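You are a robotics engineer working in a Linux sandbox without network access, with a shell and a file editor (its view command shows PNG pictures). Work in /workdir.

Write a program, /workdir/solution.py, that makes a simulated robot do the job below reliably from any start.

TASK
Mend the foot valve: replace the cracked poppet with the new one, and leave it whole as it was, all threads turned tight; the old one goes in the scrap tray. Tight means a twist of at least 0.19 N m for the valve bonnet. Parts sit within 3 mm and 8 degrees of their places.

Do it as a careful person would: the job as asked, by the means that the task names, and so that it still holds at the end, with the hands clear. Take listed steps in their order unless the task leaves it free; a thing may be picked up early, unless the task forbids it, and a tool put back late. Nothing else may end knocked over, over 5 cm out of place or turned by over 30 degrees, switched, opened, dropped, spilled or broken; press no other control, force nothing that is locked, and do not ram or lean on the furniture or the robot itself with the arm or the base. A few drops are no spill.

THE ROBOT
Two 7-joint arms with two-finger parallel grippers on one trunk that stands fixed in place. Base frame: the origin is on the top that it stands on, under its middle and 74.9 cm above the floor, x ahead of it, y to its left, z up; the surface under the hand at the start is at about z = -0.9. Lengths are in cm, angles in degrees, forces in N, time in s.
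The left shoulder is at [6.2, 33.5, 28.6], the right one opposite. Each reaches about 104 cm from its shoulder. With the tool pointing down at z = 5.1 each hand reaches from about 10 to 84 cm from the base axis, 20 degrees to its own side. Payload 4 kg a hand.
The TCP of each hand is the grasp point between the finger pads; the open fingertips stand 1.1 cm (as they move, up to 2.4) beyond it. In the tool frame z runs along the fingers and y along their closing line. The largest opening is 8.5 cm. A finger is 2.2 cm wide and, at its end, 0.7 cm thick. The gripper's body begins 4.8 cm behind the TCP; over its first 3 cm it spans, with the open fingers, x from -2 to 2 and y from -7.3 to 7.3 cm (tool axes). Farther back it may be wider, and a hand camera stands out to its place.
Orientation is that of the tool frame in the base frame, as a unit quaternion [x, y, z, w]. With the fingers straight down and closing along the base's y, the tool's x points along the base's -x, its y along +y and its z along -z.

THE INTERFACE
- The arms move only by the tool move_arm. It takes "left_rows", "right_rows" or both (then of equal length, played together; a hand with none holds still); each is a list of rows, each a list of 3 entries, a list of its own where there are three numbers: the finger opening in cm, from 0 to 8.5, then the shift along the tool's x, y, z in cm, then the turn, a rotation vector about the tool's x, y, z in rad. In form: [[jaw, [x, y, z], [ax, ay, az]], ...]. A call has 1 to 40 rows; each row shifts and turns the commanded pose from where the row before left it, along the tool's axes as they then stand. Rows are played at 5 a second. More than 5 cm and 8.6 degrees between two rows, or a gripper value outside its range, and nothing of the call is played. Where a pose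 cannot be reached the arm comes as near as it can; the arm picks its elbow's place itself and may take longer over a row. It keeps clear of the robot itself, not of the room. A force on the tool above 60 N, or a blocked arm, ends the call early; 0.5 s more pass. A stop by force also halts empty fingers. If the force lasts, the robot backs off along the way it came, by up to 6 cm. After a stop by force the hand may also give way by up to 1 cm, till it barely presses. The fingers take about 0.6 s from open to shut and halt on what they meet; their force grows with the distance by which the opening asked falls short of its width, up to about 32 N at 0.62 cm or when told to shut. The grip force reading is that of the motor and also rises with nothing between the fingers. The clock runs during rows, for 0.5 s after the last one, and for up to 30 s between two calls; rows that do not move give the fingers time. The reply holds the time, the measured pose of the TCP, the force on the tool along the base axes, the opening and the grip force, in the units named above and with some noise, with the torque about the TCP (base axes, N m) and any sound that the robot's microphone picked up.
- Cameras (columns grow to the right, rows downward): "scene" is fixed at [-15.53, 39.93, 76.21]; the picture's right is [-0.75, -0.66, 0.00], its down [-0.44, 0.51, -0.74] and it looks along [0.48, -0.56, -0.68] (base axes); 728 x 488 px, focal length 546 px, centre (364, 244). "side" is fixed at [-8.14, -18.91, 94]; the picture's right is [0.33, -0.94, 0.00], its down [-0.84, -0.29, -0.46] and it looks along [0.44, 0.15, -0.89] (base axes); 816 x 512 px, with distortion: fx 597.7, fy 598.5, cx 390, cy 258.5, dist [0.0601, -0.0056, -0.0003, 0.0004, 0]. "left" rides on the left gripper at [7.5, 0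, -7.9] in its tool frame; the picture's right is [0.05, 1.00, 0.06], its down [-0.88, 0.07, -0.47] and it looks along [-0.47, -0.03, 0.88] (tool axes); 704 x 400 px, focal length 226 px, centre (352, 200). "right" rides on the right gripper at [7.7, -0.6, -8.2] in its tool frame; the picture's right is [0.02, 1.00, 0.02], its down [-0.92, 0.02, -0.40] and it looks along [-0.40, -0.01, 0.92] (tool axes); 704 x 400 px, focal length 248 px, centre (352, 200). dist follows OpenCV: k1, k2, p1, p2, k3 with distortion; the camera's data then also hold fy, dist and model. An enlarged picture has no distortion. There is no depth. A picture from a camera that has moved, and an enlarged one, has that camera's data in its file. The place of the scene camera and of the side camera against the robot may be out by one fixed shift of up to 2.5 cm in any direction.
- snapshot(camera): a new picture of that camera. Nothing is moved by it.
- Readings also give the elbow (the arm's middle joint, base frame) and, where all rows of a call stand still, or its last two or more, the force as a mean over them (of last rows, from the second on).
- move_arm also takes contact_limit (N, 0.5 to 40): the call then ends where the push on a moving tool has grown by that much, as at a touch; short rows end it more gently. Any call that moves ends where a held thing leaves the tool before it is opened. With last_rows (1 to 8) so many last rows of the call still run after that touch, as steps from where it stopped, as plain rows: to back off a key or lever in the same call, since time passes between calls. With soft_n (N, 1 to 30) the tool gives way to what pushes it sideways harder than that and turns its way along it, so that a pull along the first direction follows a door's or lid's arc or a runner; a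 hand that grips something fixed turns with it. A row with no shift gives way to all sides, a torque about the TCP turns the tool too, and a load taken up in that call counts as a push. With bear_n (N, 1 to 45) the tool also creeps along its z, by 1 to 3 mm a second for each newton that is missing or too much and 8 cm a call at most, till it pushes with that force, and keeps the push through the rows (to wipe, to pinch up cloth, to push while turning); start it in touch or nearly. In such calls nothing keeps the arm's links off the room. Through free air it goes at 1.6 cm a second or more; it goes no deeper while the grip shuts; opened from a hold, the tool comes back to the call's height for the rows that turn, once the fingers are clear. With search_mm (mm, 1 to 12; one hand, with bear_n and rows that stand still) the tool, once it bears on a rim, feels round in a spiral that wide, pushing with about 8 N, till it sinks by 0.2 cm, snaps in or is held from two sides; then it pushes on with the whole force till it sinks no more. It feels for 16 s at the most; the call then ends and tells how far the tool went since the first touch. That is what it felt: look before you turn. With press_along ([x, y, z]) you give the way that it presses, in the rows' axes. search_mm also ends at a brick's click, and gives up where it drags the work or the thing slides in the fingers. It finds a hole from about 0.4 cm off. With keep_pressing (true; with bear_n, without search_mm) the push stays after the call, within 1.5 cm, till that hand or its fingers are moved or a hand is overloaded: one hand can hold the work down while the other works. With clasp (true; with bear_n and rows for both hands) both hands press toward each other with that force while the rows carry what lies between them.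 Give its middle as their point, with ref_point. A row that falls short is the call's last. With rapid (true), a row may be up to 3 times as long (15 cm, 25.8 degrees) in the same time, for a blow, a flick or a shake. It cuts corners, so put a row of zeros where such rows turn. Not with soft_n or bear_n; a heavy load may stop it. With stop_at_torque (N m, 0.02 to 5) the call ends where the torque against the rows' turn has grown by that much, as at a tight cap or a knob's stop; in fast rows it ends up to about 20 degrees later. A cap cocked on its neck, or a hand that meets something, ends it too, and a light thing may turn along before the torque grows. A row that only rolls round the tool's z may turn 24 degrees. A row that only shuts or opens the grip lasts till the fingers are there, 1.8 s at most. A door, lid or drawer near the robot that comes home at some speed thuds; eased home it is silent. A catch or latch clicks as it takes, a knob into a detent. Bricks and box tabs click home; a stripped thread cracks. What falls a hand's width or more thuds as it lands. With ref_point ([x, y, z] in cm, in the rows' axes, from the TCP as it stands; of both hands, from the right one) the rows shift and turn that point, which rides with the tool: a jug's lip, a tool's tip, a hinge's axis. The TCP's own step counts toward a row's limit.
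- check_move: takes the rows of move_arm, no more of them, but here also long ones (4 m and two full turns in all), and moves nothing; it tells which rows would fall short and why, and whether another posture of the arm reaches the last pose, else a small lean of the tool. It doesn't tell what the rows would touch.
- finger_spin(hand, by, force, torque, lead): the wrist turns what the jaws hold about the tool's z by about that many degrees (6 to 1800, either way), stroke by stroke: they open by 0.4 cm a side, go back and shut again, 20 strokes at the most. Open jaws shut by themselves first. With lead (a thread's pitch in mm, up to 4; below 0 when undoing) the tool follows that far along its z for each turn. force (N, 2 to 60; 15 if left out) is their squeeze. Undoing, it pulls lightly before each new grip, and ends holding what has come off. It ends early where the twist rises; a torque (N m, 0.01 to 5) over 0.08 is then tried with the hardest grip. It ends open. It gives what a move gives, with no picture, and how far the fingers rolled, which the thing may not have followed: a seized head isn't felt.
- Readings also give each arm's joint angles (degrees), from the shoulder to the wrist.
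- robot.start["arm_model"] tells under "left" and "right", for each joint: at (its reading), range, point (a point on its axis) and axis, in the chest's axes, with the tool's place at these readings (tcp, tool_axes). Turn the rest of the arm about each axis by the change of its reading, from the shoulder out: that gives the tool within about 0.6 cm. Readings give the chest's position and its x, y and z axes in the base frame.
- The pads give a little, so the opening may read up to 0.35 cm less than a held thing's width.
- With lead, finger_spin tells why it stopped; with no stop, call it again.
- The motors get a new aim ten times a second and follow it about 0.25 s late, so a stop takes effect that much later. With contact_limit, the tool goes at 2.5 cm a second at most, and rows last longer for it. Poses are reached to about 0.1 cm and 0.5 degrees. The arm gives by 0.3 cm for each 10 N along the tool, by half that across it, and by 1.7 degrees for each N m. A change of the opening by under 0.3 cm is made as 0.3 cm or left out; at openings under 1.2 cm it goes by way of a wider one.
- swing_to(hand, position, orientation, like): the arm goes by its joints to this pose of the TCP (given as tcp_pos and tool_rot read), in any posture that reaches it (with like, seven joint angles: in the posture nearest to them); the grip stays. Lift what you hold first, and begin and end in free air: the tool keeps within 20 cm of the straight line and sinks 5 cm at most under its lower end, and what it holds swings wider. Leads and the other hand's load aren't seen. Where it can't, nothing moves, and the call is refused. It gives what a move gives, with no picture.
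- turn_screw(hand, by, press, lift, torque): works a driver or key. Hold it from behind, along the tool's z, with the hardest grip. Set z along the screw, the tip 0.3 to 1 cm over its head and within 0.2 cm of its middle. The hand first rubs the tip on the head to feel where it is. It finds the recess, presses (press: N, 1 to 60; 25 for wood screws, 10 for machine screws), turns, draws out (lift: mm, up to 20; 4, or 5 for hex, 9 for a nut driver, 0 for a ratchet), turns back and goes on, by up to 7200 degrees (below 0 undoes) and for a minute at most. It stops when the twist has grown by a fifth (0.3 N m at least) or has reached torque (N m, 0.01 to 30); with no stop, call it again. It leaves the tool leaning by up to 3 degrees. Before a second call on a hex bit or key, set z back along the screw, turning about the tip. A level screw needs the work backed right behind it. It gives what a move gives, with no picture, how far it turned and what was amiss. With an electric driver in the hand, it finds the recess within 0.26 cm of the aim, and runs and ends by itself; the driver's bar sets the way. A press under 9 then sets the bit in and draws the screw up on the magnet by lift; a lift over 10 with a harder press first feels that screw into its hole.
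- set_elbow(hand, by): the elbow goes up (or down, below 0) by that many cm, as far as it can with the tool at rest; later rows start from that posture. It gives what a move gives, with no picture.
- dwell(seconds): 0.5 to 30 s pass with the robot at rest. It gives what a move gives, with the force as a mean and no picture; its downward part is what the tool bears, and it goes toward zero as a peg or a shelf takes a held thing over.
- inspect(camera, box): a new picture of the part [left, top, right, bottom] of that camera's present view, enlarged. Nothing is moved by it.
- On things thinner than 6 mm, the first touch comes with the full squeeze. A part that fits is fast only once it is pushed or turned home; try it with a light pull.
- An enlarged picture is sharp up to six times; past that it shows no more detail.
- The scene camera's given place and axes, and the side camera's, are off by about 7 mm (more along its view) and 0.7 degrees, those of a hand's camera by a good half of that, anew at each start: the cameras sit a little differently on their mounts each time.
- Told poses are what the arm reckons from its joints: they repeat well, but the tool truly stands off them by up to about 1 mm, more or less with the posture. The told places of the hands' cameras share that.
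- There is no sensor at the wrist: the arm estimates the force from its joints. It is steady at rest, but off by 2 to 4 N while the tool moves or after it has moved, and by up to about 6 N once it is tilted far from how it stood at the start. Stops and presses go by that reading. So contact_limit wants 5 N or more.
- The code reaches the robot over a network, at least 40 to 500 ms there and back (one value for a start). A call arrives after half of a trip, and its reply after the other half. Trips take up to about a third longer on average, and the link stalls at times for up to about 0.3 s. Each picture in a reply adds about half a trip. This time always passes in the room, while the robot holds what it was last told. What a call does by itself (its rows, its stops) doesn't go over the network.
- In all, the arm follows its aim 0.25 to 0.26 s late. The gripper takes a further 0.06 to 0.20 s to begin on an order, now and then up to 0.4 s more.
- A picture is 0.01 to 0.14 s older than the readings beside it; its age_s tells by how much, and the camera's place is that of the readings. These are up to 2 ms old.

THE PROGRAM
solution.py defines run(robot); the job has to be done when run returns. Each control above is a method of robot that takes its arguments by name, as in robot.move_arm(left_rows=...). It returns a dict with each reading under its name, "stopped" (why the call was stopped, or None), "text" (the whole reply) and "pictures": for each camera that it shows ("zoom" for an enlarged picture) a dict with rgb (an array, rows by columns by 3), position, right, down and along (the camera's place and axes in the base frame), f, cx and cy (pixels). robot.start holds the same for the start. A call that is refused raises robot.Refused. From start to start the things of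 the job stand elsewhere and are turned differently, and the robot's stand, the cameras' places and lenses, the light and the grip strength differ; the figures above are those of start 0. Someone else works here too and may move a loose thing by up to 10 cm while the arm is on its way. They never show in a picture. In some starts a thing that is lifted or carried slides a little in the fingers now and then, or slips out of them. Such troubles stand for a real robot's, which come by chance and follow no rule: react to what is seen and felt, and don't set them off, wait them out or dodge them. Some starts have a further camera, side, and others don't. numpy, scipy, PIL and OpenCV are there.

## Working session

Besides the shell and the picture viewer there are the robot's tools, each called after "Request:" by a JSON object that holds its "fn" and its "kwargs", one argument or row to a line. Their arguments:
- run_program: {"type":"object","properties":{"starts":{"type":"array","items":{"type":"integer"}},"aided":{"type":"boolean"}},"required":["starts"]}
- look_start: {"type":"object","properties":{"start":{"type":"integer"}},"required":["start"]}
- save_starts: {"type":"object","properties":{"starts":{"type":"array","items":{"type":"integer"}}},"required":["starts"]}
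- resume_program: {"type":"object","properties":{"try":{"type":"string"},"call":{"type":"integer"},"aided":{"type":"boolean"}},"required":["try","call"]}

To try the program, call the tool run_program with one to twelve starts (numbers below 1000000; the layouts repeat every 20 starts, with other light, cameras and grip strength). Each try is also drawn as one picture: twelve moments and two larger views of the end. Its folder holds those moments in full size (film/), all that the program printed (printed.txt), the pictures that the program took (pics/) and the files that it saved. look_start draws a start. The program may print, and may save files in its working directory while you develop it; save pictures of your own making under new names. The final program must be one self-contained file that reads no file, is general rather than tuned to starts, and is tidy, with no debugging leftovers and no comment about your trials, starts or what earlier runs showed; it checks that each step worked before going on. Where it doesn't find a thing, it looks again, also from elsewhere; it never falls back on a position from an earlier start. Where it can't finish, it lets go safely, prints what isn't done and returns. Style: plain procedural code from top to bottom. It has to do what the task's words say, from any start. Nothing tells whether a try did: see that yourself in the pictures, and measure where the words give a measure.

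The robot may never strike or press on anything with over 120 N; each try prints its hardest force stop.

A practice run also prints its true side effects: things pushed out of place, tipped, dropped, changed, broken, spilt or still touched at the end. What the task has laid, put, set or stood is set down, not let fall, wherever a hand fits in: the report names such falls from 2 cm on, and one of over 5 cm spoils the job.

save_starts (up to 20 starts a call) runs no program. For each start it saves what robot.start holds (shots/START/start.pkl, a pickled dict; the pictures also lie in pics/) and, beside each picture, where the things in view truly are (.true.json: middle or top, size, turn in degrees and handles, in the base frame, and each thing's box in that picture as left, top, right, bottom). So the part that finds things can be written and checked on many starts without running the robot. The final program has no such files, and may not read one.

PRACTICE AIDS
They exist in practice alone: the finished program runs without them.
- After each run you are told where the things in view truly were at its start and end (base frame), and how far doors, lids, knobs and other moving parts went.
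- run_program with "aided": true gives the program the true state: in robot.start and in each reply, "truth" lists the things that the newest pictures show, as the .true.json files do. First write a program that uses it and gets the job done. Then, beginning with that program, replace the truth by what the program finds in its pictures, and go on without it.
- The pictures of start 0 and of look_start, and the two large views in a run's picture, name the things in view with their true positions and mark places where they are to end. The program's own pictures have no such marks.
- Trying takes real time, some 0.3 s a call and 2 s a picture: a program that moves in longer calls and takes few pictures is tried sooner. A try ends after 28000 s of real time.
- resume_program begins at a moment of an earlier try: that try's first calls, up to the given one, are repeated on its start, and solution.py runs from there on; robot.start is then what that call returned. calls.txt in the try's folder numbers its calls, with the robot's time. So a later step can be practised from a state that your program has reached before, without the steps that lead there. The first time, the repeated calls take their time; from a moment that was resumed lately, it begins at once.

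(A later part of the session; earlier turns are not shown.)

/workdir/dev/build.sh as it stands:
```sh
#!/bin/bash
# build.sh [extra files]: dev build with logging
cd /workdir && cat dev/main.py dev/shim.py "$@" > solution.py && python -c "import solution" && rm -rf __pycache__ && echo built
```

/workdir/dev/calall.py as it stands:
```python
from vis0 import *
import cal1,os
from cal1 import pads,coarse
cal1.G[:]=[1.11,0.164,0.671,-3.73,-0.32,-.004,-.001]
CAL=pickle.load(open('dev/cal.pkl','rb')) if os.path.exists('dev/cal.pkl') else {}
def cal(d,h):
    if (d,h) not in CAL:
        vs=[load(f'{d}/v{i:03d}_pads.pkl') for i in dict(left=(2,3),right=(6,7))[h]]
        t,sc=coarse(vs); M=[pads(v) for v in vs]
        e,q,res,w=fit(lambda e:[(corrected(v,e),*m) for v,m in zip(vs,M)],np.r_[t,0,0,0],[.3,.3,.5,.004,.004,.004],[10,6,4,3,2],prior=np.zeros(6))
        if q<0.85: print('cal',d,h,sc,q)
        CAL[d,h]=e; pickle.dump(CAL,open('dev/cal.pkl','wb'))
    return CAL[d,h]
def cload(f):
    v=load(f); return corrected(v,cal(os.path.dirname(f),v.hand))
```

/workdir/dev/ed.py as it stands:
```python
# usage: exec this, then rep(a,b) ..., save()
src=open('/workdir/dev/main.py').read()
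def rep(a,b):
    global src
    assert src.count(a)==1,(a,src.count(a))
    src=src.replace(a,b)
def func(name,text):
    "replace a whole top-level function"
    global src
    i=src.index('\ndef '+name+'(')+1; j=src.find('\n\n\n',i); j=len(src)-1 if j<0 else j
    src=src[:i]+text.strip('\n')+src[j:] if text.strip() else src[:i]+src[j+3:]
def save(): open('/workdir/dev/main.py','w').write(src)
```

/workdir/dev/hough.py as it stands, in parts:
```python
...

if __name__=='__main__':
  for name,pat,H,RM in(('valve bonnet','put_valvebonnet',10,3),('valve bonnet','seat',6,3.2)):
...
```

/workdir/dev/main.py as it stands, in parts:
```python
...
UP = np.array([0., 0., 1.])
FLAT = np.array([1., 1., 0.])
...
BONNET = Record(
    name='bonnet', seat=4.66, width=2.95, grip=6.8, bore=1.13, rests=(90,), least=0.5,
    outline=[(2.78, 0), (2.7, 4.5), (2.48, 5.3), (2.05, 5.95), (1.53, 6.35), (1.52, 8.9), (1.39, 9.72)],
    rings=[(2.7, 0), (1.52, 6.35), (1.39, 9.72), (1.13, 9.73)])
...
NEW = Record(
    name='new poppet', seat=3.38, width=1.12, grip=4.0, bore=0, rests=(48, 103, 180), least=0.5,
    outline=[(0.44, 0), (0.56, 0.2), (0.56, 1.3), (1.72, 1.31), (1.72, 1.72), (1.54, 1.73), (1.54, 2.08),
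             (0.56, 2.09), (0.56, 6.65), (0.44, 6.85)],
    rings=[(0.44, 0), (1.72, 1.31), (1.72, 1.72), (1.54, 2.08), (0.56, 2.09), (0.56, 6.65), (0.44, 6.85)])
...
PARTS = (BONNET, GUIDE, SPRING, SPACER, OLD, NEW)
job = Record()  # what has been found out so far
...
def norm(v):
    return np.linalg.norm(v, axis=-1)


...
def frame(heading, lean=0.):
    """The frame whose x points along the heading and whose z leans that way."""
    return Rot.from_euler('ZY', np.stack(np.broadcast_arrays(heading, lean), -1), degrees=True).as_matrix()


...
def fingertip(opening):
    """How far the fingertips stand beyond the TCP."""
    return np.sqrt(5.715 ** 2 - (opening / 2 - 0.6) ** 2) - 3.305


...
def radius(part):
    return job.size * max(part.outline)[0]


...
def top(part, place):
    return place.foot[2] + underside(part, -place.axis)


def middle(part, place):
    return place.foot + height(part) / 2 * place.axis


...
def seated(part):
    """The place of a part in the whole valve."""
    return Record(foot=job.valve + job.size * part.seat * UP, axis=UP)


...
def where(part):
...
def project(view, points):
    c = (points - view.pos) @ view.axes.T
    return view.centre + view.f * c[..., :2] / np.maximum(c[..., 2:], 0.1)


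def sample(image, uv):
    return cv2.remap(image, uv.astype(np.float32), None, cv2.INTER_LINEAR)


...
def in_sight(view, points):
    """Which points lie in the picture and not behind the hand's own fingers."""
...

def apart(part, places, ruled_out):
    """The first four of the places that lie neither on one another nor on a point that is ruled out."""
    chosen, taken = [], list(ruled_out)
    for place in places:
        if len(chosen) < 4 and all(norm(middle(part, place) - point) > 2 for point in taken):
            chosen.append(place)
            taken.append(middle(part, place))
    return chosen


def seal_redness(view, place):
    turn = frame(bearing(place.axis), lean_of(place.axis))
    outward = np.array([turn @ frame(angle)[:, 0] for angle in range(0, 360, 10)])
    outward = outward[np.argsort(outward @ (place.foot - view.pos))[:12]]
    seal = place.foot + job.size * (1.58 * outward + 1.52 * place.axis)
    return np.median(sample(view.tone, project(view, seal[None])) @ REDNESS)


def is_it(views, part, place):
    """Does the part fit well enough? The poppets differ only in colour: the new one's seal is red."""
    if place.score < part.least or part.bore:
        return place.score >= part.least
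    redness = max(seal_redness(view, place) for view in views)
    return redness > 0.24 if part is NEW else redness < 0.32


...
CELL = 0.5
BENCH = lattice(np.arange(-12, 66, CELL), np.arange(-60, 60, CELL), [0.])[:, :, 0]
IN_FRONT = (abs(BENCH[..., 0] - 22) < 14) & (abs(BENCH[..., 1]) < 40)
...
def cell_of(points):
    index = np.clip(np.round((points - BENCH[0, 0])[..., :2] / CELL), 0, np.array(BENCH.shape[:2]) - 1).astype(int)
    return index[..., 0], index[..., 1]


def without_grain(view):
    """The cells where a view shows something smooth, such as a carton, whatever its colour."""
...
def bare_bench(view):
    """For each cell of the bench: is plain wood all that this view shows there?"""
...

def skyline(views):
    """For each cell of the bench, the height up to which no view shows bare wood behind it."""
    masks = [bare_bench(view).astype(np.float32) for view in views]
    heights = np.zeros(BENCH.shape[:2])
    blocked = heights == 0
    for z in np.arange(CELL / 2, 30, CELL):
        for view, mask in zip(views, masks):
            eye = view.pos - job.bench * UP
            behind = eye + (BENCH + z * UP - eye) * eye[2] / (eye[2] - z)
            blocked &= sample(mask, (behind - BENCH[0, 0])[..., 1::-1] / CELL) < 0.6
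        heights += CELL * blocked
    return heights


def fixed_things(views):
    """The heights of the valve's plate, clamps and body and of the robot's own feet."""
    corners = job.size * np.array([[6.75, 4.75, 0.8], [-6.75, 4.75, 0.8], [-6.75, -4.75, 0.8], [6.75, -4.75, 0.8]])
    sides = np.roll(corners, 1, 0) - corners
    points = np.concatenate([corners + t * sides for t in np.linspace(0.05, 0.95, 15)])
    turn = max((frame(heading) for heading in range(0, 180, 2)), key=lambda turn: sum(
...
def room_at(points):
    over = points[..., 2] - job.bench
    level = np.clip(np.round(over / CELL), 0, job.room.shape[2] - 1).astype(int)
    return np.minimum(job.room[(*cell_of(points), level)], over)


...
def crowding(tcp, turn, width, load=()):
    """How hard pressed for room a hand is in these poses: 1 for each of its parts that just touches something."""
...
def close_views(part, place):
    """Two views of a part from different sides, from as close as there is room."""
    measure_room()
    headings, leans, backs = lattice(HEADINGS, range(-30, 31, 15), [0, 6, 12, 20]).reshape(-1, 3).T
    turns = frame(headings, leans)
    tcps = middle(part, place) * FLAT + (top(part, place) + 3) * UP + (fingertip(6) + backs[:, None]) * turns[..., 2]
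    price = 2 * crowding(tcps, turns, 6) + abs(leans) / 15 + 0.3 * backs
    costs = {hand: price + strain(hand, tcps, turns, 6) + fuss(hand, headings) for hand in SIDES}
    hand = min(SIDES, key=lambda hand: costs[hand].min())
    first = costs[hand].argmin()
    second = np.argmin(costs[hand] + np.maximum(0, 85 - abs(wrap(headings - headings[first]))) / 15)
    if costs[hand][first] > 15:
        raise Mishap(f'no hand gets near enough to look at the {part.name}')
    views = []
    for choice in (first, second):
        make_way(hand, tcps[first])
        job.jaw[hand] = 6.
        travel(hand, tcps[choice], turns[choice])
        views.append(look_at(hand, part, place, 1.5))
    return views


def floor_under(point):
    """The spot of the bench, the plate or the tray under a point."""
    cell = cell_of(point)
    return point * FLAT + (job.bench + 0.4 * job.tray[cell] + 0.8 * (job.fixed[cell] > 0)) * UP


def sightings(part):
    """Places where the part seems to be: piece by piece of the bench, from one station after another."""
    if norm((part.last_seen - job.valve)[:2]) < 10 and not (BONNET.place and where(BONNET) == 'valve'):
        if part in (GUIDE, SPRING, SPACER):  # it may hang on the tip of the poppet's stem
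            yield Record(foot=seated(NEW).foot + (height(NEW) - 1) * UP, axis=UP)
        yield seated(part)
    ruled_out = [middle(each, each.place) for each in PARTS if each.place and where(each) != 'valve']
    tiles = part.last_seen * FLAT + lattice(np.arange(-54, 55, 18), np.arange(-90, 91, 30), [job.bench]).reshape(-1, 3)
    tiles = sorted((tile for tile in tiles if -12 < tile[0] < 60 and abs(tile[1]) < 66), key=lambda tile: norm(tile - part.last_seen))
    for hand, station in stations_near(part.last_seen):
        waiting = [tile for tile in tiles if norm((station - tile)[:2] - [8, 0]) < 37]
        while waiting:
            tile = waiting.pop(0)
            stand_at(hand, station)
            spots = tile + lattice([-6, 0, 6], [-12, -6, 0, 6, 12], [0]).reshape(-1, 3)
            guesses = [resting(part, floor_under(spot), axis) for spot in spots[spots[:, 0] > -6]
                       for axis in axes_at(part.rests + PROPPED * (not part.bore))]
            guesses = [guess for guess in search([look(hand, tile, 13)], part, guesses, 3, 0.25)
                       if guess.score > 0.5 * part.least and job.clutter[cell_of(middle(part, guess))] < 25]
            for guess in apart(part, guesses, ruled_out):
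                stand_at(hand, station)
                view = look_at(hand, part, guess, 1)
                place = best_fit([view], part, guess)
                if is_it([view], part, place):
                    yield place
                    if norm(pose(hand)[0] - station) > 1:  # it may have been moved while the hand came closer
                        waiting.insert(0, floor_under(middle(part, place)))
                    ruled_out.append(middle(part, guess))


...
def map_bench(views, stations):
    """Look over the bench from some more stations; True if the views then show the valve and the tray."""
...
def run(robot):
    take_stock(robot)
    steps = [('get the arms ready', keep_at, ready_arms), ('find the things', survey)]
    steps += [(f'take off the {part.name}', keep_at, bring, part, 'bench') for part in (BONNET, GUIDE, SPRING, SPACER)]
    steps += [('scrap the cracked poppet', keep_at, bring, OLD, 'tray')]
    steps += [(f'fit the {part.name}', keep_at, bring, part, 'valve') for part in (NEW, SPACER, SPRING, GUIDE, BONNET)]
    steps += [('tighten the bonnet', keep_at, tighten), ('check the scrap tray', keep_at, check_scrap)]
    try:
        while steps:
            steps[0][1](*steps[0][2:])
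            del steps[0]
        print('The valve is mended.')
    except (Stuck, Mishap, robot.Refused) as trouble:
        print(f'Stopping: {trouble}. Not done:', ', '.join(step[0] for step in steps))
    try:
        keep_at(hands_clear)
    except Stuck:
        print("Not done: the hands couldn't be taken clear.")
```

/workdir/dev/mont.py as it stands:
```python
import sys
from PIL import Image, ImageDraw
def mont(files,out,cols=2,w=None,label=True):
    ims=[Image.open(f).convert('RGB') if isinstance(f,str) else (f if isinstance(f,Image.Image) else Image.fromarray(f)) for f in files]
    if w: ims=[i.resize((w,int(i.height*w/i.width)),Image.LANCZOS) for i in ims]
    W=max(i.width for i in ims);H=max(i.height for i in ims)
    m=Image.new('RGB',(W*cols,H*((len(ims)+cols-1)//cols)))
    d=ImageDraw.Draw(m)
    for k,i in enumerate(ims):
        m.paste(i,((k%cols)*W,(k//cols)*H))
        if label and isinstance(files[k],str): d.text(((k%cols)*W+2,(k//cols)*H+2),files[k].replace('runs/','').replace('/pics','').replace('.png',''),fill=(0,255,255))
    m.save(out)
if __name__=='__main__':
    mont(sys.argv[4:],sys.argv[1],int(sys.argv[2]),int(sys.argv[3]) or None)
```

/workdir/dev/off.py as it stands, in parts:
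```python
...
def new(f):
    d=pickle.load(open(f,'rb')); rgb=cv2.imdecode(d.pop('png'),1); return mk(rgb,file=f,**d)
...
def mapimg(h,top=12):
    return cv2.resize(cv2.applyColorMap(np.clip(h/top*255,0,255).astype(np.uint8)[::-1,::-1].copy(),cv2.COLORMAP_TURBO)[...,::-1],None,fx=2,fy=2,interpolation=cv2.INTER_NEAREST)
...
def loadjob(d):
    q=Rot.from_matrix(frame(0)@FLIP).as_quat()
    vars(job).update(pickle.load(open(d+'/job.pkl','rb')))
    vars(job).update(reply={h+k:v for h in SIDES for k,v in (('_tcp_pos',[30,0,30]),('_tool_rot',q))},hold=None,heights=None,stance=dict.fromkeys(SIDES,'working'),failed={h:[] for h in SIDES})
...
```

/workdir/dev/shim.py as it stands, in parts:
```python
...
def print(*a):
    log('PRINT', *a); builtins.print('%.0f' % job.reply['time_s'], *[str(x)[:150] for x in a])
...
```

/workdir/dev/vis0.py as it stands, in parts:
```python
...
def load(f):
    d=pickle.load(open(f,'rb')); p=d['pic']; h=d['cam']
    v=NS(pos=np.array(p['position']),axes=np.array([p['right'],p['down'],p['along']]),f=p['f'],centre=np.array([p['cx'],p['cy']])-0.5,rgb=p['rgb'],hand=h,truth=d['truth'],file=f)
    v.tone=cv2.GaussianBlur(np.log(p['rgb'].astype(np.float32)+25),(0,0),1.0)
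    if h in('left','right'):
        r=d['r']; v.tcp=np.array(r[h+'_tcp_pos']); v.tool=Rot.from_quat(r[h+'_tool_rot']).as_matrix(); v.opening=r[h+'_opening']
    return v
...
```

View /tmp/maps.png

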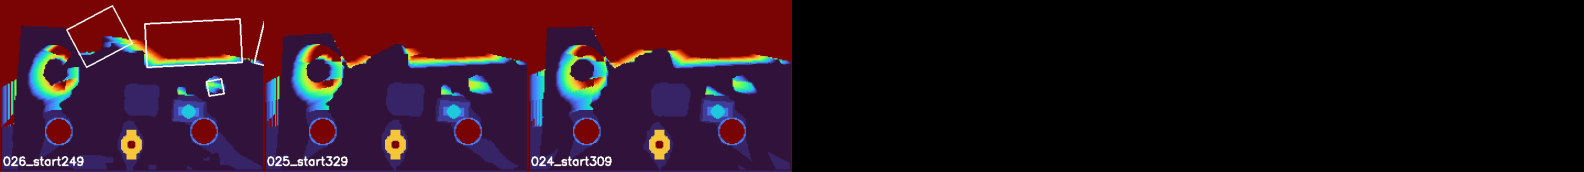

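```bash
cd /workdir && cat > /tmp/gr.py <<'E'
exec(open('/workdir/dev/off.py').read())
d='runs/026_start249'; loadjob(d); job.bench=-0.5
vs=[new(f) for f in sorted(glob.glob(d+'/w*map_bench.pkl'))]
rows=[]
for view in vs:
    cells = BENCH + job.bench * UP
    rgb=sample(view.rgb,project(view,cells))
    light, seen = sample(cv2.GaussianBlur(view.tone.mean(2), (0, 0), 1), project(view, cells)), in_sight(view, cells)
    grain = ndimage.uniform_filter(abs(cv2.GaussianBlur(light, (0, 0), 0.8) - cv2.GaussianBlur(light, (0, 0), 1.6)), 7)
    g=grain/np.percentile(grain[seen & IN_FRONT], 25)
    rows.append(np.vstack([cv2.resize(rgb[::-1,::-1],None,fx=2,fy=2),mapimg(g,1.5),mapimg(bare_bench(view)*1.,1.5)]))
cv2.imwrite('/tmp/a.png',cv2.resize(np.hstack(rows)[...,::-1],None,fx=.85,fy=.85))
E
python /tmp/gr.py
```

```text
(no output)
```

View /tmp/a.png

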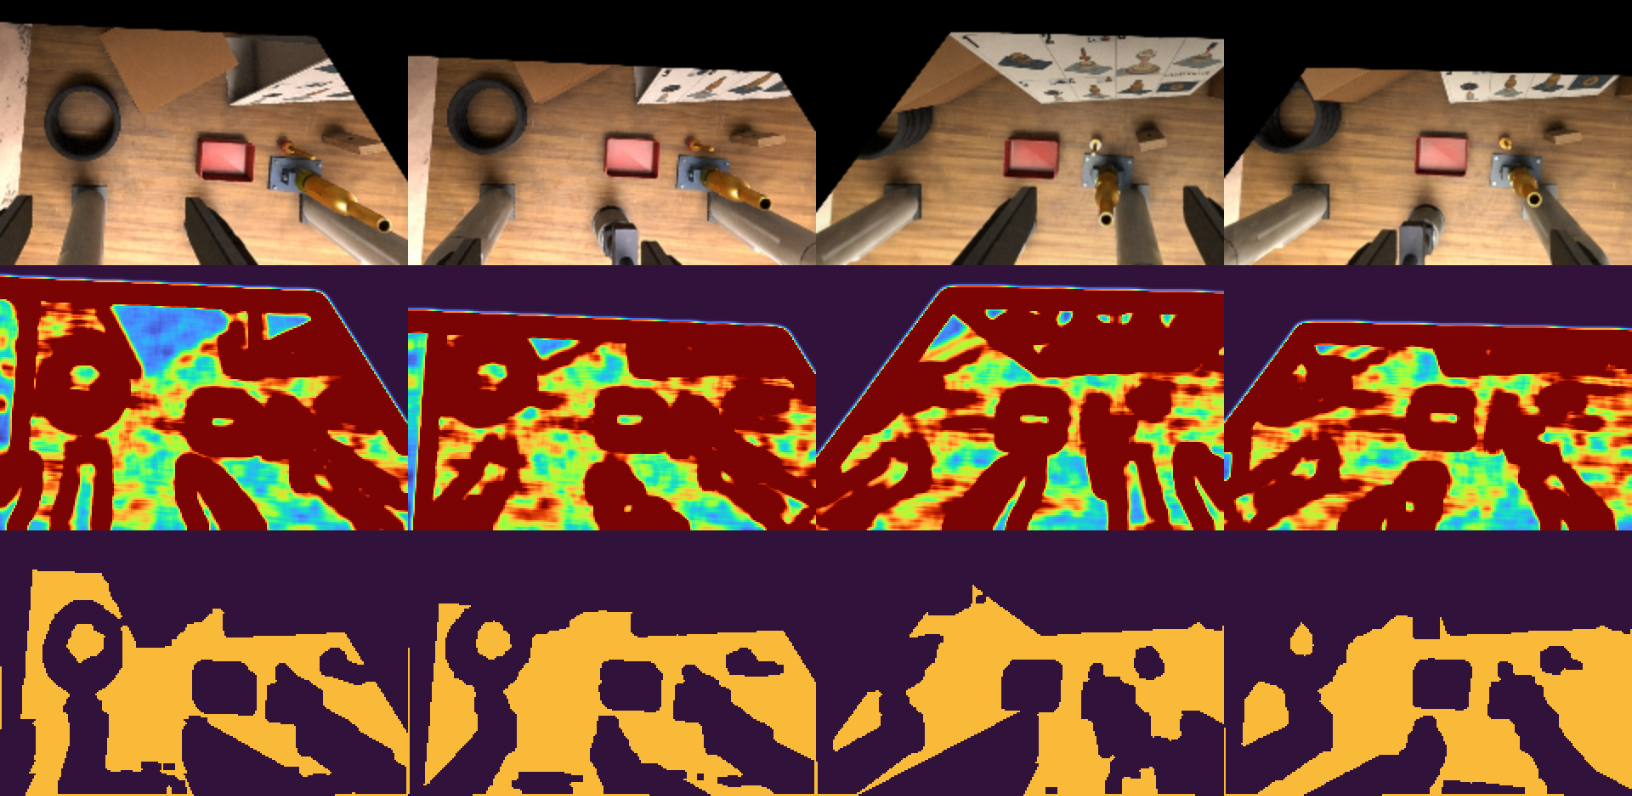

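```bash
cd /workdir && cat > dev/mapeval.py <<'E'
exec(open('/workdir/dev/off.py').read())
import json
CACHE='/tmp/mapcache.pkl'
def grain_of(view):
    cells = BENCH + job.bench * UP
    light, seen = sample(cv2.GaussianBlur(view.tone.mean(2), (0, 0), 1), project(view, cells)), in_sight(view, cells)
    grain = ndimage.uniform_filter(abs(cv2.GaussianBlur(light, (0, 0), 0.8) - cv2.GaussianBlur(light, (0, 0), 1.6)), 7)
    return np.where(seen,grain/np.percentile(grain[seen & IN_FRONT], 25),9).astype(np.float32)
if not os.path.exists(CACHE):
    T={};R={}
    for d in sorted(glob.glob('runs/*')):
        fs=sorted(glob.glob(d+'/w*map_bench.pkl'))[:4]
        if len(fs)<4 or not os.path.exists(d+'/job.pkl'): continue
        loadjob(d); job.bench=-.5
        vs=[new(f) for f in fs]; L=int(d.split('start')[1])%20
        for v in vs:
            for x in v.truth:
                if 'centre' in x: T.setdefault(L,{})[x['name']]=x
        R[d]=dict(L=L,fixed=job.fixed,tray=job.tray,views=[Record(pos=v.pos,bare=bare_bench(v),smooth=without_grain(v),grain=grain_of(v)) for v in vs])
    pickle.dump((T,R),open(CACHE,'wb'))
T,R=pickle.load(open(CACHE,'rb')); job.bench=-.5
def foot(x,m=0):
    s=np.array(x['size']); s=s if x['tilt'] in (0,180) else np.full(3,s.max())
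    q=abs((BENCH-np.array(x['centre']))@frame(x['yaw'])); return (q[...,0]<s[0]/2+m)&(q[...,1]<s[1]/2+m)
def evaluate(sky,show=8):
    out=[]
    for d,r in R.items():
        if r['L'] not in T: continue
        gap = CELL * ndimage.distance_transform_edt((r['fixed'] == 0) & ~r['tray'])
        hidden = gap < np.interp(BENCH[..., 0], [6, 10, 18], [30, 6, 3])
        c=np.minimum(sky(r['views']),np.where(hidden,.5,30)); r['clutter']=c
        X=T[r['L']]; near=(BENCH[...,0]<44)&(abs(BENCH[...,1])<42)
        dist=CELL*ndimage.distance_transform_edt(c<6)
        miss=max([0]+[(dist*(foot(x)&near)).max() for n,x in X.items() if 'carton' in n and x['size'][2]>6])
        anyt=np.any([foot(x,5) for x in X.values()],0)
        false=((c>3)&~anyt&(abs(BENCH[...,0]-23)<13)&(abs(BENCH[...,1])<28)).sum()/4
        out.append((d[5:].replace('start',''),round(miss,1),false))
    print(len(out),'miss>3:',sum(o[1]>3 for o in out),[o[:2] for o in sorted(out,key=lambda o:-o[1])[:show]]); print('  false>10:',sum(o[2]>10 for o in out),[o[::2] for o in sorted(out,key=lambda o:-o[2])[:show]])
def skyv(veto):
  def f(views):
    masks = [view.bare - np.float32(veto(view)) for view in views]
    heights = np.zeros(BENCH.shape[:2]); blocked = heights == 0
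    for z in np.arange(CELL / 2, 14, CELL):
        votes=0
        for view, mask in zip(views, masks):
            eye = view.pos - job.bench * UP
            behind = eye + (BENCH + z * UP - eye) * eye[2] / (eye[2] - z)
            votes=votes+ sample(mask.astype(np.float32), (behind - BENCH[0, 0])[..., 1::-1] / CELL)
        blocked &= votes<0.6
        heights += CELL * blocked
    return heights
  return f
np.set_printoptions(legacy='1.25') if np.__version__>='2' else None
if __name__=='__main__':
    print(sorted(T),len(R))
    for w in (0,1,2,4): print(w); evaluate(skyv(lambda v:w*v.smooth))
E
time python dev/mapeval.py
```

```text
[0, 1, 2, 3, 4, 5, 6, 7, 8, 9, 10, 11, 12, 13, 14, 15, 16, 17, 18, 19] 82
0
82 miss>3: 14 [('026_239', 6.5), ('017_219', 6.1), ('015_119', 6.0), ('025_319', 6.0), ('026_249', 5.4), ('024_313', 5.0), ('024_315', 5.0), ('026_236', 4.7)]
  false>10: 1 [('026_237', 10.5), ('015_117', 8.25), ('017_217', 8.25), ('025_317', 8.25), ('024_315', 1.0), ('017_215', 0.75), ('017_218', 0.25), ('013_0', 0.0)]
1
82 miss>3: 13 [('026_239', 6.5), ('017_219', 6.1), ('015_119', 6.0), ('025_319', 6.0), ('024_313', 4.7), ('014_13', 4.5), ('017_213', 4.5), ('024_315', 4.5)]
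  false>10: 5 [('014_16', 25.25), ('014_9', 22.5), ('013_9', 20.75), ('025_329', 16.75), ('026_237', 10.5), ('015_117', 8.25), ('017_217', 8.25), ('025_317', 8.25)]
2
82 miss>3: 11 [('026_239', 6.5), ('017_219', 6.1), ('015_119', 6.0), ('025_319', 6.0), ('024_313', 4.7), ('014_13', 4.5), ('017_213', 4.5), ('026_233', 4.5)]
  false>10: 7 [('014_16', 30.5), ('013_9', 25.25), ('014_9', 25.25), ('025_329', 16.75), ('026_236', 16.0), ('024_316', 13.0), ('026_237', 10.5), ('015_117', 8.25)]
4
82 miss>3: 9 [('026_239', 6.5), ('017_219', 6.1), ('015_119', 6.0), ('025_319', 6.0), ('024_313', 4.7), ('014_13', 4.5), ('017_213', 4.5), ('026_233', 4.5)]
  false>10: 10 [('014_16', 54.0), ('026_236', 34.0), ('013_9', 32.5), ('014_9', 31.0), ('025_329', 29.0), ('024_316', 27.0), ('017_229', 17.75), ('026_249', 16.25)]
real	1m11.365s
user	1m11.094s
sys	0m0.355s
```

```bash
cd /workdir && cat > /tmp/gr.py <<'E'
import sys; sys.argv=['x']; __name__='x'
exec(open('/workdir/dev/mapeval.py').read())
rows=[]
for d in ['runs/026_start239','runs/024_start313','runs/024_start315','runs/026_start236']:
    r=R[d]; vs=[new(f) for f in sorted(glob.glob(d+'/w*map_bench.pkl'))]
    row=[]
    for view,m in zip(vs,r['views']):
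        rgb=cv2.resize(sample(view.rgb,project(view,BENCH+job.bench*UP))[::-1,::-1],None,fx=2,fy=2)
        cs,_=cv2.findContours(cv2.resize(m.bare[::-1,::-1].astype(np.uint8),None,fx=2,fy=2),cv2.RETR_LIST,1); cv2.drawContours(rgb,cs,-1,(0,255,0),1)
        row.append(rgb)
    im=mapimg(skyv(lambda v:0)(r['views']),20).copy()
    for n,x in T[r['L']].items():
        if 'carton' in n:
            cs,_=cv2.findContours(cv2.resize(foot(x)[::-1,::-1].astype(np.uint8),None,fx=2,fy=2),cv2.RETR_LIST,1); cv2.drawContours(im,cs,-1,(255,255,255),2)
    rows.append(np.hstack(row+[im])[:200])
cv2.imwrite('/tmp/a.png',cv2.resize(np.vstack(rows)[...,::-1],None,fx=.8,fy=.8,interpolation=cv2.INTER_AREA))
E
python /tmp/gr.py
```

```text
(no output)
```

View /tmp/a.png

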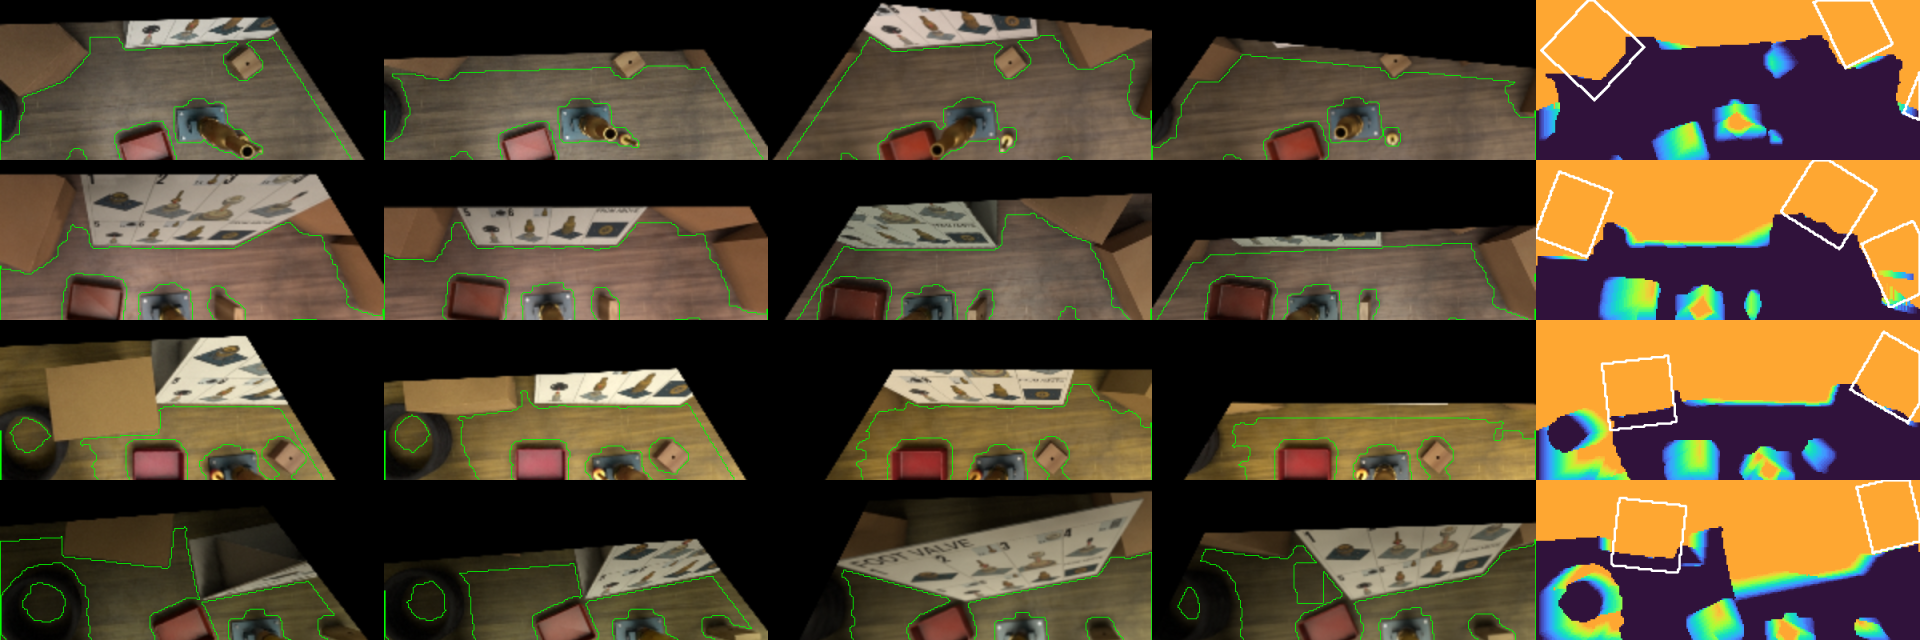

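```bash
cd /workdir && cat > /tmp/gr.py <<'E'
import sys; sys.argv=['x']; __name__='x'
exec(open('/workdir/dev/mapeval.py').read())
rows=[]
for d in ['runs/024_start315','runs/026_start239']:
    r=R[d]; vs=[new(f) for f in sorted(glob.glob(d+'/w*map_bench.pkl'))]
    row=[]
    for view in vs[:2]:
        im=view.rgb.copy()
        for n,x in T[r['L']].items():
            if 'carton' in n:
                c=np.array(x['centre']); s=np.array(x['size'])/2
                for z in (-1,1):
                    P=np.array([c+frame(x['yaw'])@(s*[a,b,z]) for a,b in((1,1),(1,-1),(-1,-1),(-1,1))])
                    cv2.polylines(im,[project(view,P).astype(np.int32)],True,(0,255,128+127*z),1)
        row.append(im[:260,100:600])
    rows.append(np.hstack(row))
cv2.imwrite('/tmp/a.png',np.vstack(rows)[...,::-1])
E
python /tmp/gr.py
```

```text
(no output)
```

View /tmp/a.png

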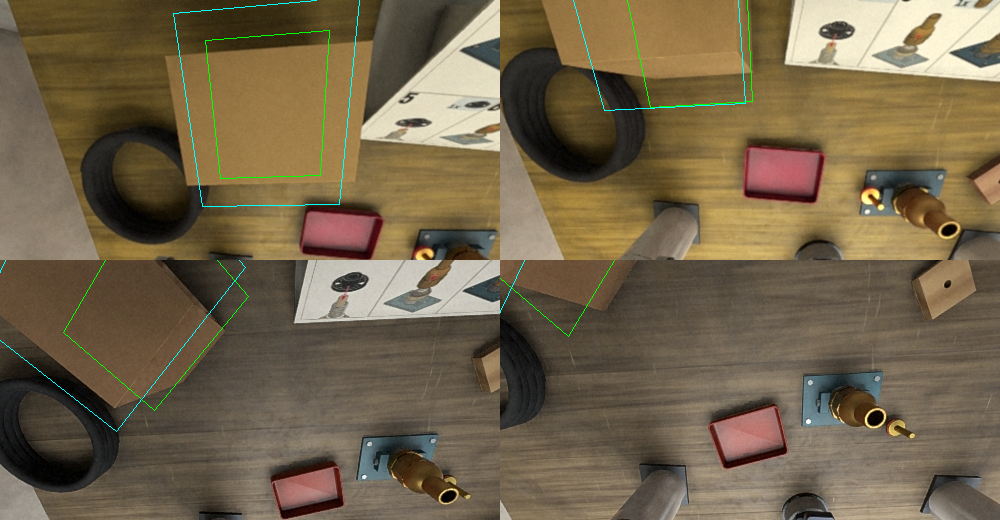

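```bash
cd /workdir && sed -i "s/s=s if x\['tilt'\] in (0,180) else/s=np.sort(s[:2])[::-1] if x['tilt'] in (0,180) else/; s/for w in (0,1,2,4)/for w in (0,1,2)/" dev/mapeval.py && python dev/mapeval.py
```

```text
[0, 1, 2, 3, 4, 5, 6, 7, 8, 9, 10, 11, 12, 13, 14, 15, 16, 17, 18, 19] 82
0
82 miss>3: 14 [('026_249', 6.8), ('026_239', 6.5), ('017_219', 6.1), ('015_119', 6.0), ('025_319', 6.0), ('024_313', 5.0), ('024_315', 5.0), ('026_236', 4.7)]
  false>10: 1 [('026_237', 10.5), ('015_117', 8.25), ('017_217', 8.25), ('025_317', 8.25), ('024_315', 1.0), ('017_215', 0.75), ('017_218', 0.25), ('013_0', 0.0)]
1
82 miss>3: 13 [('026_239', 6.5), ('017_219', 6.1), ('015_119', 6.0), ('025_319', 6.0), ('024_313', 4.7), ('014_13', 4.5), ('017_213', 4.5), ('024_315', 4.5)]
  false>10: 5 [('014_16', 25.25), ('014_9', 22.5), ('013_9', 20.75), ('025_329', 16.75), ('026_237', 10.5), ('015_117', 8.25), ('017_217', 8.25), ('025_317', 8.25)]
2
82 miss>3: 11 [('026_239', 6.5), ('017_219', 6.1), ('015_119', 6.0), ('025_319', 6.0), ('024_313', 4.7), ('014_13', 4.5), ('017_213', 4.5), ('026_233', 4.5)]
  false>10: 7 [('014_16', 30.5), ('013_9', 25.25), ('014_9', 25.25), ('025_329', 16.75), ('026_236', 16.0), ('024_316', 13.0), ('026_237', 10.5), ('015_117', 8.25)]
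```

```bash
cd /workdir && sed -i "s/np.sort(s\[:2\])\[::-1\]/s[1::-1]/" dev/mapeval.py && python dev/mapeval.py
```

```text
[0, 1, 2, 3, 4, 5, 6, 7, 8, 9, 10, 11, 12, 13, 14, 15, 16, 17, 18, 19] 82
0
82 miss>3: 14 [('026_249', 6.8), ('026_239', 6.5), ('017_219', 6.1), ('015_119', 6.0), ('025_319', 6.0), ('024_313', 5.0), ('024_315', 5.0), ('026_236', 4.7)]
  false>10: 5 [('017_216', 36.0), ('026_236', 36.0), ('024_316', 35.5), ('014_16', 34.25), ('026_237', 10.5), ('015_117', 8.25), ('017_217', 8.25), ('025_317', 8.25)]
1
82 miss>3: 13 [('026_239', 6.5), ('017_219', 6.1), ('015_119', 6.0), ('025_319', 6.0), ('024_313', 4.7), ('014_13', 4.5), ('017_213', 4.5), ('024_315', 4.5)]
  false>10: 8 [('014_16', 55.0), ('017_216', 36.0), ('026_236', 36.0), ('024_316', 35.5), ('014_9', 22.75), ('025_329', 22.75), ('013_9', 21.25), ('026_237', 10.5)]
2
82 miss>3: 11 [('026_239', 6.5), ('017_219', 6.1), ('015_119', 6.0), ('025_319', 6.0), ('024_313', 4.7), ('014_13', 4.5), ('017_213', 4.5), ('026_233', 4.5)]
  false>10: 8 [('014_16', 57.5), ('026_236', 51.25), ('024_316', 48.5), ('017_216', 36.0), ('013_9', 24.25), ('014_9', 24.25), ('025_329', 24.25), ('026_237', 10.5)]
```

```bash
cd /workdir && python - <<'E'
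import pickle
T,R=pickle.load(open('/tmp/mapcache.pkl','rb'))
for L in (9,15,19,13):
    for n,x in T[L].items():
        if 'carton' in n: print(L,n,x['centre'],x['size'],x['yaw'],x['tilt'],x['foot_top_z'])
E
```

```text
9 check valve carton [49.4, 14.8, 5.5] [19.4, 23.5, 12.1] -152.0 0 [-0.6, 11.5]
9 float arm carton [46.5, -67.8, 5.5] [19.4, 23.5, 12.1] -104.0 0 [-0.6, 11.5]
15 check valve carton [42.9, 27.5, 9.7] [17.8, 21.1, 12.3] -83.0 90 [-0.8, 20.3]
15 float arm carton [47.8, -52.7, 9.7] [17.8, 21.1, 12.3] -30.0 90 [-0.8, 20.3]
15 coupling carton [30.1, -77.0, 8.1] [17.8, 21.1, 12.3] 150.0 90 [-0.8, 17.0]
19 check valve carton [50.5, 42.0, 10.6] [16.7, 23.0, 11.9] -133.0 90 [-0.9, 22.1]
19 coupling carton [37.8, -66.9, 5.1] [16.7, 23.0, 11.9] -112.0 0 [-0.9, 11.0]
19 float arm carton [58.4, -39.4, 5.1] [16.7, 23.0, 11.9] -64.0 0 [-0.9, 11.0]
13 coupling carton [33.2, -54.5, 6.4] [18.1, 22.1, 13.0] -66.0 0 [-0.1, 12.9]
13 check valve carton [48.8, 48.1, 6.4] [18.1, 22.1, 13.0] -111.0 0 [-0.1, 12.9]
13 float arm carton [52.9, -31.7, 11.0] [18.1, 22.1, 13.0] -122.0 90 [-0.1, 22.0]
```

```bash
cd /workdir && sed -i "s/s=s\[1::-1\] if/s=s if/; s/np.full(3,s.max())/np.full(3,s.max() if m else s.min())/" dev/mapeval.py && python dev/mapeval.py && cat > /tmp/gr.py <<'E'
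import sys; sys.argv=['x']; __name__='x'
exec(open('/workdir/dev/mapeval.py').read())
rows=[]
for d in ['runs/026_start249','runs/014_start16','runs/014_start9','runs/025_start329']:
    r=R[d]; col=[]
    for w in (0,1):
        im=mapimg(skyv(lambda v:w*v.smooth)(r['views']),20).copy()
        for n,x in T[r['L']].items():
            if 'carton' in n:
                cs,_=cv2.findContours(cv2.resize(foot(x)[::-1,::-1].astype(np.uint8),None,fx=2,fy=2),cv2.RETR_LIST,1); cv2.drawContours(im,cs,-1,(255,255,255),2)
        col.append(im[:230])
    rows.append(np.vstack(col))
cv2.imwrite('/tmp/a.png',cv2.resize(np.hstack(rows)[...,::-1],None,fx=.6,fy=.6,interpolation=cv2.INTER_AREA))
E
python /tmp/gr.py
```

```text
[0, 1, 2, 3, 4, 5, 6, 7, 8, 9, 10, 11, 12, 13, 14, 15, 16, 17, 18, 19] 82
0
82 miss>3: 1 [('026_249', 5.4), ('016_208', 1.0), ('025_318', 0.7), ('013_6', 0.5), ('013_9', 0.5), ('016_200', 0.5), ('016_209', 0.5), ('017_210', 0.5)]
  false>10: 1 [('026_237', 10.5), ('015_117', 8.25), ('017_217', 8.25), ('025_317', 8.25), ('024_315', 1.0), ('017_215', 0.75), ('017_218', 0.25), ('013_0', 0.0)]
1
82 miss>3: 0 [('013_6', 0.5), ('017_210', 0.5), ('013_0', 0), ('013_10', 0), ('013_9', 0), ('014_10', 0), ('014_12', 0), ('014_13', 0)]
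  false>10: 5 [('014_16', 25.25), ('014_9', 22.5), ('013_9', 20.75), ('025_329', 16.75), ('026_237', 10.5), ('015_117', 8.25), ('017_217', 8.25), ('025_317', 8.25)]
2
82 miss>3: 0 [('013_6', 0.5), ('017_210', 0.5), ('013_0', 0), ('013_10', 0), ('013_9', 0), ('014_10', 0), ('014_12', 0), ('014_13', 0)]
  false>10: 7 [('014_16', 30.5), ('013_9', 25.25), ('014_9', 25.25), ('025_329', 16.75), ('026_236', 16.0), ('024_316', 13.0), ('026_237', 10.5), ('015_117', 8.25)]
```

View /tmp/a.png

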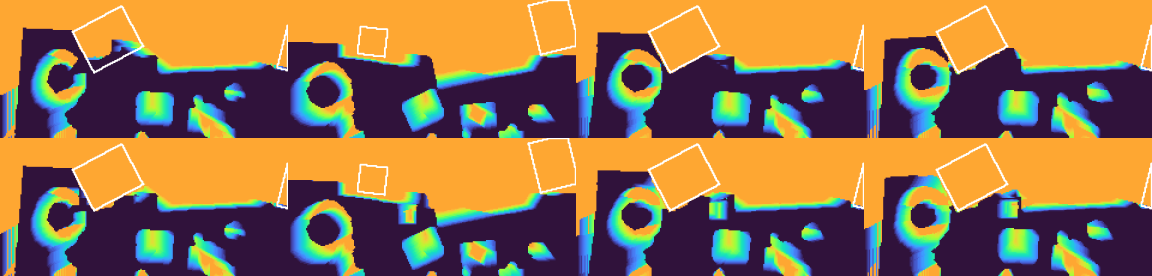

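```bash
cd /workdir && cat > /tmp/gr.py <<'E'
import sys; sys.argv=['x']; __name__='x'
exec(open('/workdir/dev/mapeval.py').read())
for n,w in ((23,1),(27,1),(23,2)):
    print(n,w); evaluate(skyv(lambda v:w*ndimage.grey_opening(v.smooth,n)),5)
E
python /tmp/gr.py
```

```text
23 1
82 miss>3: 0 [('013_6', 0.5), ('016_200', 0.5), ('017_210', 0.5), ('013_0', 0), ('013_10', 0)]
  false>10: 1 [('026_237', 10.5), ('015_117', 8.25), ('017_217', 8.25), ('025_317', 8.25), ('024_315', 1.0)]
27 1
82 miss>3: 0 [('013_6', 0.5), ('016_200', 0.5), ('017_210', 0.5), ('025_318', 0.5), ('026_234', 0.5)]
  false>10: 1 [('026_237', 10.5), ('015_117', 8.25), ('017_217', 8.25), ('025_317', 8.25), ('024_315', 1.0)]
23 2
82 miss>3: 0 [('013_6', 0.5), ('016_200', 0.5), ('017_210', 0.5), ('013_0', 0), ('013_10', 0)]
  false>10: 1 [('026_237', 10.5), ('015_117', 8.25), ('017_217', 8.25), ('025_317', 8.25), ('024_315', 1.0)]
```

```bash
cd /workdir && cat > /tmp/e.py <<'E'
exec(open('/workdir/dev/ed.py').read())
func('skyline','''
def skyline(views):
    """For each cell of the bench, the height up to which the views show no bare wood behind it.

    A large smooth patch in one view outvotes two that take it for wood.
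    """
    masks = [np.float32(bare_bench(view) - 2. * ndimage.grey_opening(without_grain(view), 23)) for view in views]
    heights = np.zeros(BENCH.shape[:2])
    blocked = heights == 0
    for z in np.arange(CELL / 2, 30, CELL):
        votes = 0
        for view, mask in zip(views, masks):
            eye = view.pos - job.bench * UP
            behind = eye + (BENCH + z * UP - eye) * eye[2] / (eye[2] - z)
            votes += sample(mask, (behind - BENCH[0, 0])[..., 1::-1] / CELL)
        blocked &= votes < 0.6
        heights += CELL * blocked
    return heights
''')
rep('''def is_it(views, part, place):
    """Does the part fit well enough? The poppets differ only in colour: the new one's seal is red."""
    if place.score < part.least or part.bore:
        return place.score >= part.least
    redness = max(seal_redness(view, place) for view in views)
    return redness > 0.24 if part is NEW else redness < 0.32
''','''def is_taken(point):
    """Does the point lie in the valve's body, in the robot or in a loose part whose place is known?"""
    return job.fixed[cell_of(point)] > max(4, point[2] - job.bench + 0.5) or any(
        part.place and where(part) != 'valve' and norm(middle(part, part.place) - point) < max(2, radius(part)) for part in PARTS)


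def is_it(views, part, place):
    """Does the part fit well enough? The poppets differ only in colour: the new one's seal is red."""
    if place.score < part.least or is_taken(middle(part, place)):
        return False
    if part.bore:
        return True
    redness = max(seal_redness(view, place) for view in views)
    return redness > 0.24 if part is NEW else redness < 0.32
''')
rep('''    price = 2 * crowding(tcps, turns, 6) + abs(leans) / 15 + 0.3 * backs
''','''    sight_lines = np.linspace(peak, tcps + turns @ [7.6, 0, 8], 8)[2:5]
    price = 2 * crowding(tcps, turns, 6) + 2 * np.exp(2 - 1.5 * room_at(sight_lines)).sum(0) + abs(leans) / 15 + 0.3 * backs
''')
rep('''    turns = frame(headings, leans)
    tcps = middle(part, place) * FLAT + (top(part, place) + 3) * UP + (fingertip(6)''','''    turns, peak = frame(headings, leans), middle(part, place) * FLAT + top(part, place) * UP
    tcps = peak + 3 * UP + (fingertip(6)''')
rep('''    ruled_out = [middle(each, each.place) for each in PARTS if each.place and where(each) != 'valve']
''','''    ruled_out = []
''')
rep('''        if len(chosen) < 4 and all(norm(middle(part, place) - point) > 2 for point in taken):''','''        if len(chosen) < 4 and all(norm(middle(part, place) - point) > 2 for point in taken) and not is_taken(middle(part, place)):''')
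rep('''                        waiting.insert(0, floor_under(middle(part, place)))''','''                        waiting.append(floor_under(middle(part, place)))''')
func('apart','''
def apart(part, places, ruled_out):
    """The first four of the places that are free and lie neither on one another nor on a point that is ruled out."""
    chosen, points = [], list(ruled_out)
    for place in places:
        centre = middle(part, place)
        if len(chosen) < 4 and all(norm(centre - point) > 2 for point in points) and not is_taken(centre):
            chosen.append(place)
            points.append(centre)
    return chosen
''')
save()
E
python /tmp/e.py && grep -n "close_views(" dev/main.py
```

```text
868:def close_views(part, place):
931:            views = close_views(part, guess)
1136:    BONNET.place = refine(close_views(BONNET, seated(BONNET)), BONNET, seated(BONNET), 0.5)
1231:    views, fits = close_views(BONNET, seated(BONNET)), []
```

```bash
cd /workdir && cat > /tmp/cv.py <<'E'
exec(open('/workdir/dev/off.py').read())
T,R=pickle.load(open('/tmp/mapcache.pkl','rb'))
import re
src=open('dev/main.py').read()
s=src[src.index('def close_views'):src.index("    if costs[hand][first] > 15")]+"    return hand[0],[(int(headings[i]),int(leans[i]),int(backs[i]),round(float(costs[hand][i]),1)) for i in (first,second)]\n"
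exec(s); exec(s.replace('def close_views','def close0').replace('2 * np.exp(2 -','0 * np.exp(2 -'))
done=set()
for d in sorted(glob.glob('runs/02[45]_*')):
    L=int(d.split('start')[1])%20
    if L in done: continue
    done.add(L)
    loadjob(d); b=job.bench; sz=job.size
    vs=[new(f) for f in sorted(glob.glob(d+'/w*map_bench.pkl'))]
    overviews=lambda s:[]
    for p in PARTS: p.place=None
    map_bench(vs,[]); BONNET.place=seated(BONNET)
    x=T[L]['new poppet']; pl=Record(foot=np.array(x['centre'])*FLAT+b*UP,axis=UP)
    print(L,is_taken(middle(NEW,pl)),close0(NEW,pl),close_views(NEW,pl),'|',close_views(BONNET,BONNET.place)[1][0][3]-close0(BONNET,BONNET.place)[1][0][3]>0.2)
E
python /tmp/cv.py
```

```text
0 False ('l', [(-75, 0, 0, 0.9), (15, -15, 0, 1.5)]) ('l', [(-75, 0, 0, 1.0), (15, -15, 0, 1.5)]) | False
1 False ('l', [(0, 0, 0, 0.2), (-90, 0, 0, 0.9)]) ('l', [(0, 0, 0, 0.3), (-90, 0, 0, 1.0)]) | False
2 False ('l', [(-30, 0, 0, 1.2), (-120, 0, 6, 3.2)]) ('r', [(105, 0, 0, 1.2), (0, 0, 6, 2.2)]) | False
5 False ('r', [(15, -15, 12, 5.8), (-120, 30, 6, 6.8)]) ('l', [(-180, 30, 6, 6.6), (-15, -30, 20, 8.6)]) | False
6 False ('r', [(30, 0, 0, 0.4), (120, 0, 0, 1.3)]) ('r', [(30, 0, 0, 0.4), (120, 0, 0, 1.3)]) | False
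9 False ('l', [(-30, 0, 0, 0.9), (-120, 0, 0, 1.9)]) ('l', [(-30, 0, 0, 1.1), (-120, 0, 0, 2.1)]) | False
10 False ('l', [(-30, 0, 0, 0.5), (-120, 0, 0, 1.8)]) ('l', [(-30, 0, 0, 0.5), (-120, 0, 0, 1.8)]) | False
12 False ('r', [(0, 0, 0, 0.2), (90, 0, 0, 1.1)]) ('r', [(0, 0, 0, 0.3), (90, 0, 0, 1.2)]) | False
13 False ('r', [(15, 0, 0, 0.4), (105, 0, 6, 3.2)]) ('r', [(15, 0, 0, 0.4), (105, 0, 6, 3.2)]) | False
14 False ('l', [(30, 15, 0, 2.8), (-120, -30, 6, 5.4)]) ('r', [(60, 30, 6, 4.7), (-15, 30, 6, 5.2)]) | False
15 False ('r', [(75, 0, 0, 0.9), (-45, 0, 0, 1.9)]) ('r', [(75, 0, 0, 0.9), (-15, 0, 6, 2.4)]) | False
16 False ('l', [(-15, 0, 0, 0.3), (-105, 0, 0, 1.4)]) ('l', [(0, 0, 0, 0.3), (-90, 0, 0, 1.2)]) | False
3 False ('l', [(0, 0, 0, 0.2), (-105, 0, 0, 1.2)]) ('l', [(-15, 0, 0, 0.5), (-105, 0, 0, 1.3)]) | False
4 False ('r', [(45, 0, 0, 0.6), (-60, 0, 0, 1.3)]) ('r', [(0, 0, 0, 0.7), (90, 0, 0, 1.2)]) | False
7 False ('l', [(0, 0, 0, 0.5), (-90, -30, 0, 3.1)]) ('l', [(0, 0, 0, 0.8), (-90, -30, 0, 3.2)]) | False
8 False ('r', [(90, 0, 0, 1.5), (-15, -30, 0, 2.7)]) ('r', [(90, 0, 0, 1.5), (-15, -30, 0, 2.7)]) | False
11 False ('r', [(90, 0, 0, 1.4), (-90, 0, 0, 1.9)]) ('r', [(90, 0, 0, 1.7), (-90, 0, 0, 1.9)]) | False
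17 False ('l', [(-45, 0, 0, 0.8), (45, 0, 6, 3.0)]) ('r', [(105, 0, 0, 1.9), (15, 0, 6, 2.5)]) | False
18 False ('l', [(0, 0, 0, 0.3), (-90, -15, 0, 2.1)]) ('l', [(0, 0, 0, 0.4), (-90, -15, 0, 2.1)]) | False
19 False ('l', [(0, 0, 0, 0.2), (-90, 0, 0, 1.0)]) ('l', [(0, 0, 0, 0.3), (-90, 0, 0, 1.0)]) | False
```

```bash
cd /workdir && cat > /tmp/e.py <<'E'
exec(open('/workdir/dev/ed.py').read())
rep("2 * np.exp(2 - 1.5 * room_at(sight_lines)).sum(0)","np.exp(1.5 * (1 - room_at(sight_lines))).sum(0)")
rep("    except (Stuck, Mishap, robot.Refused) as trouble:","    except Exception as trouble:")
save()
E
python /tmp/e.py && dev/build.sh dev/faults.py
```

```text
built
```

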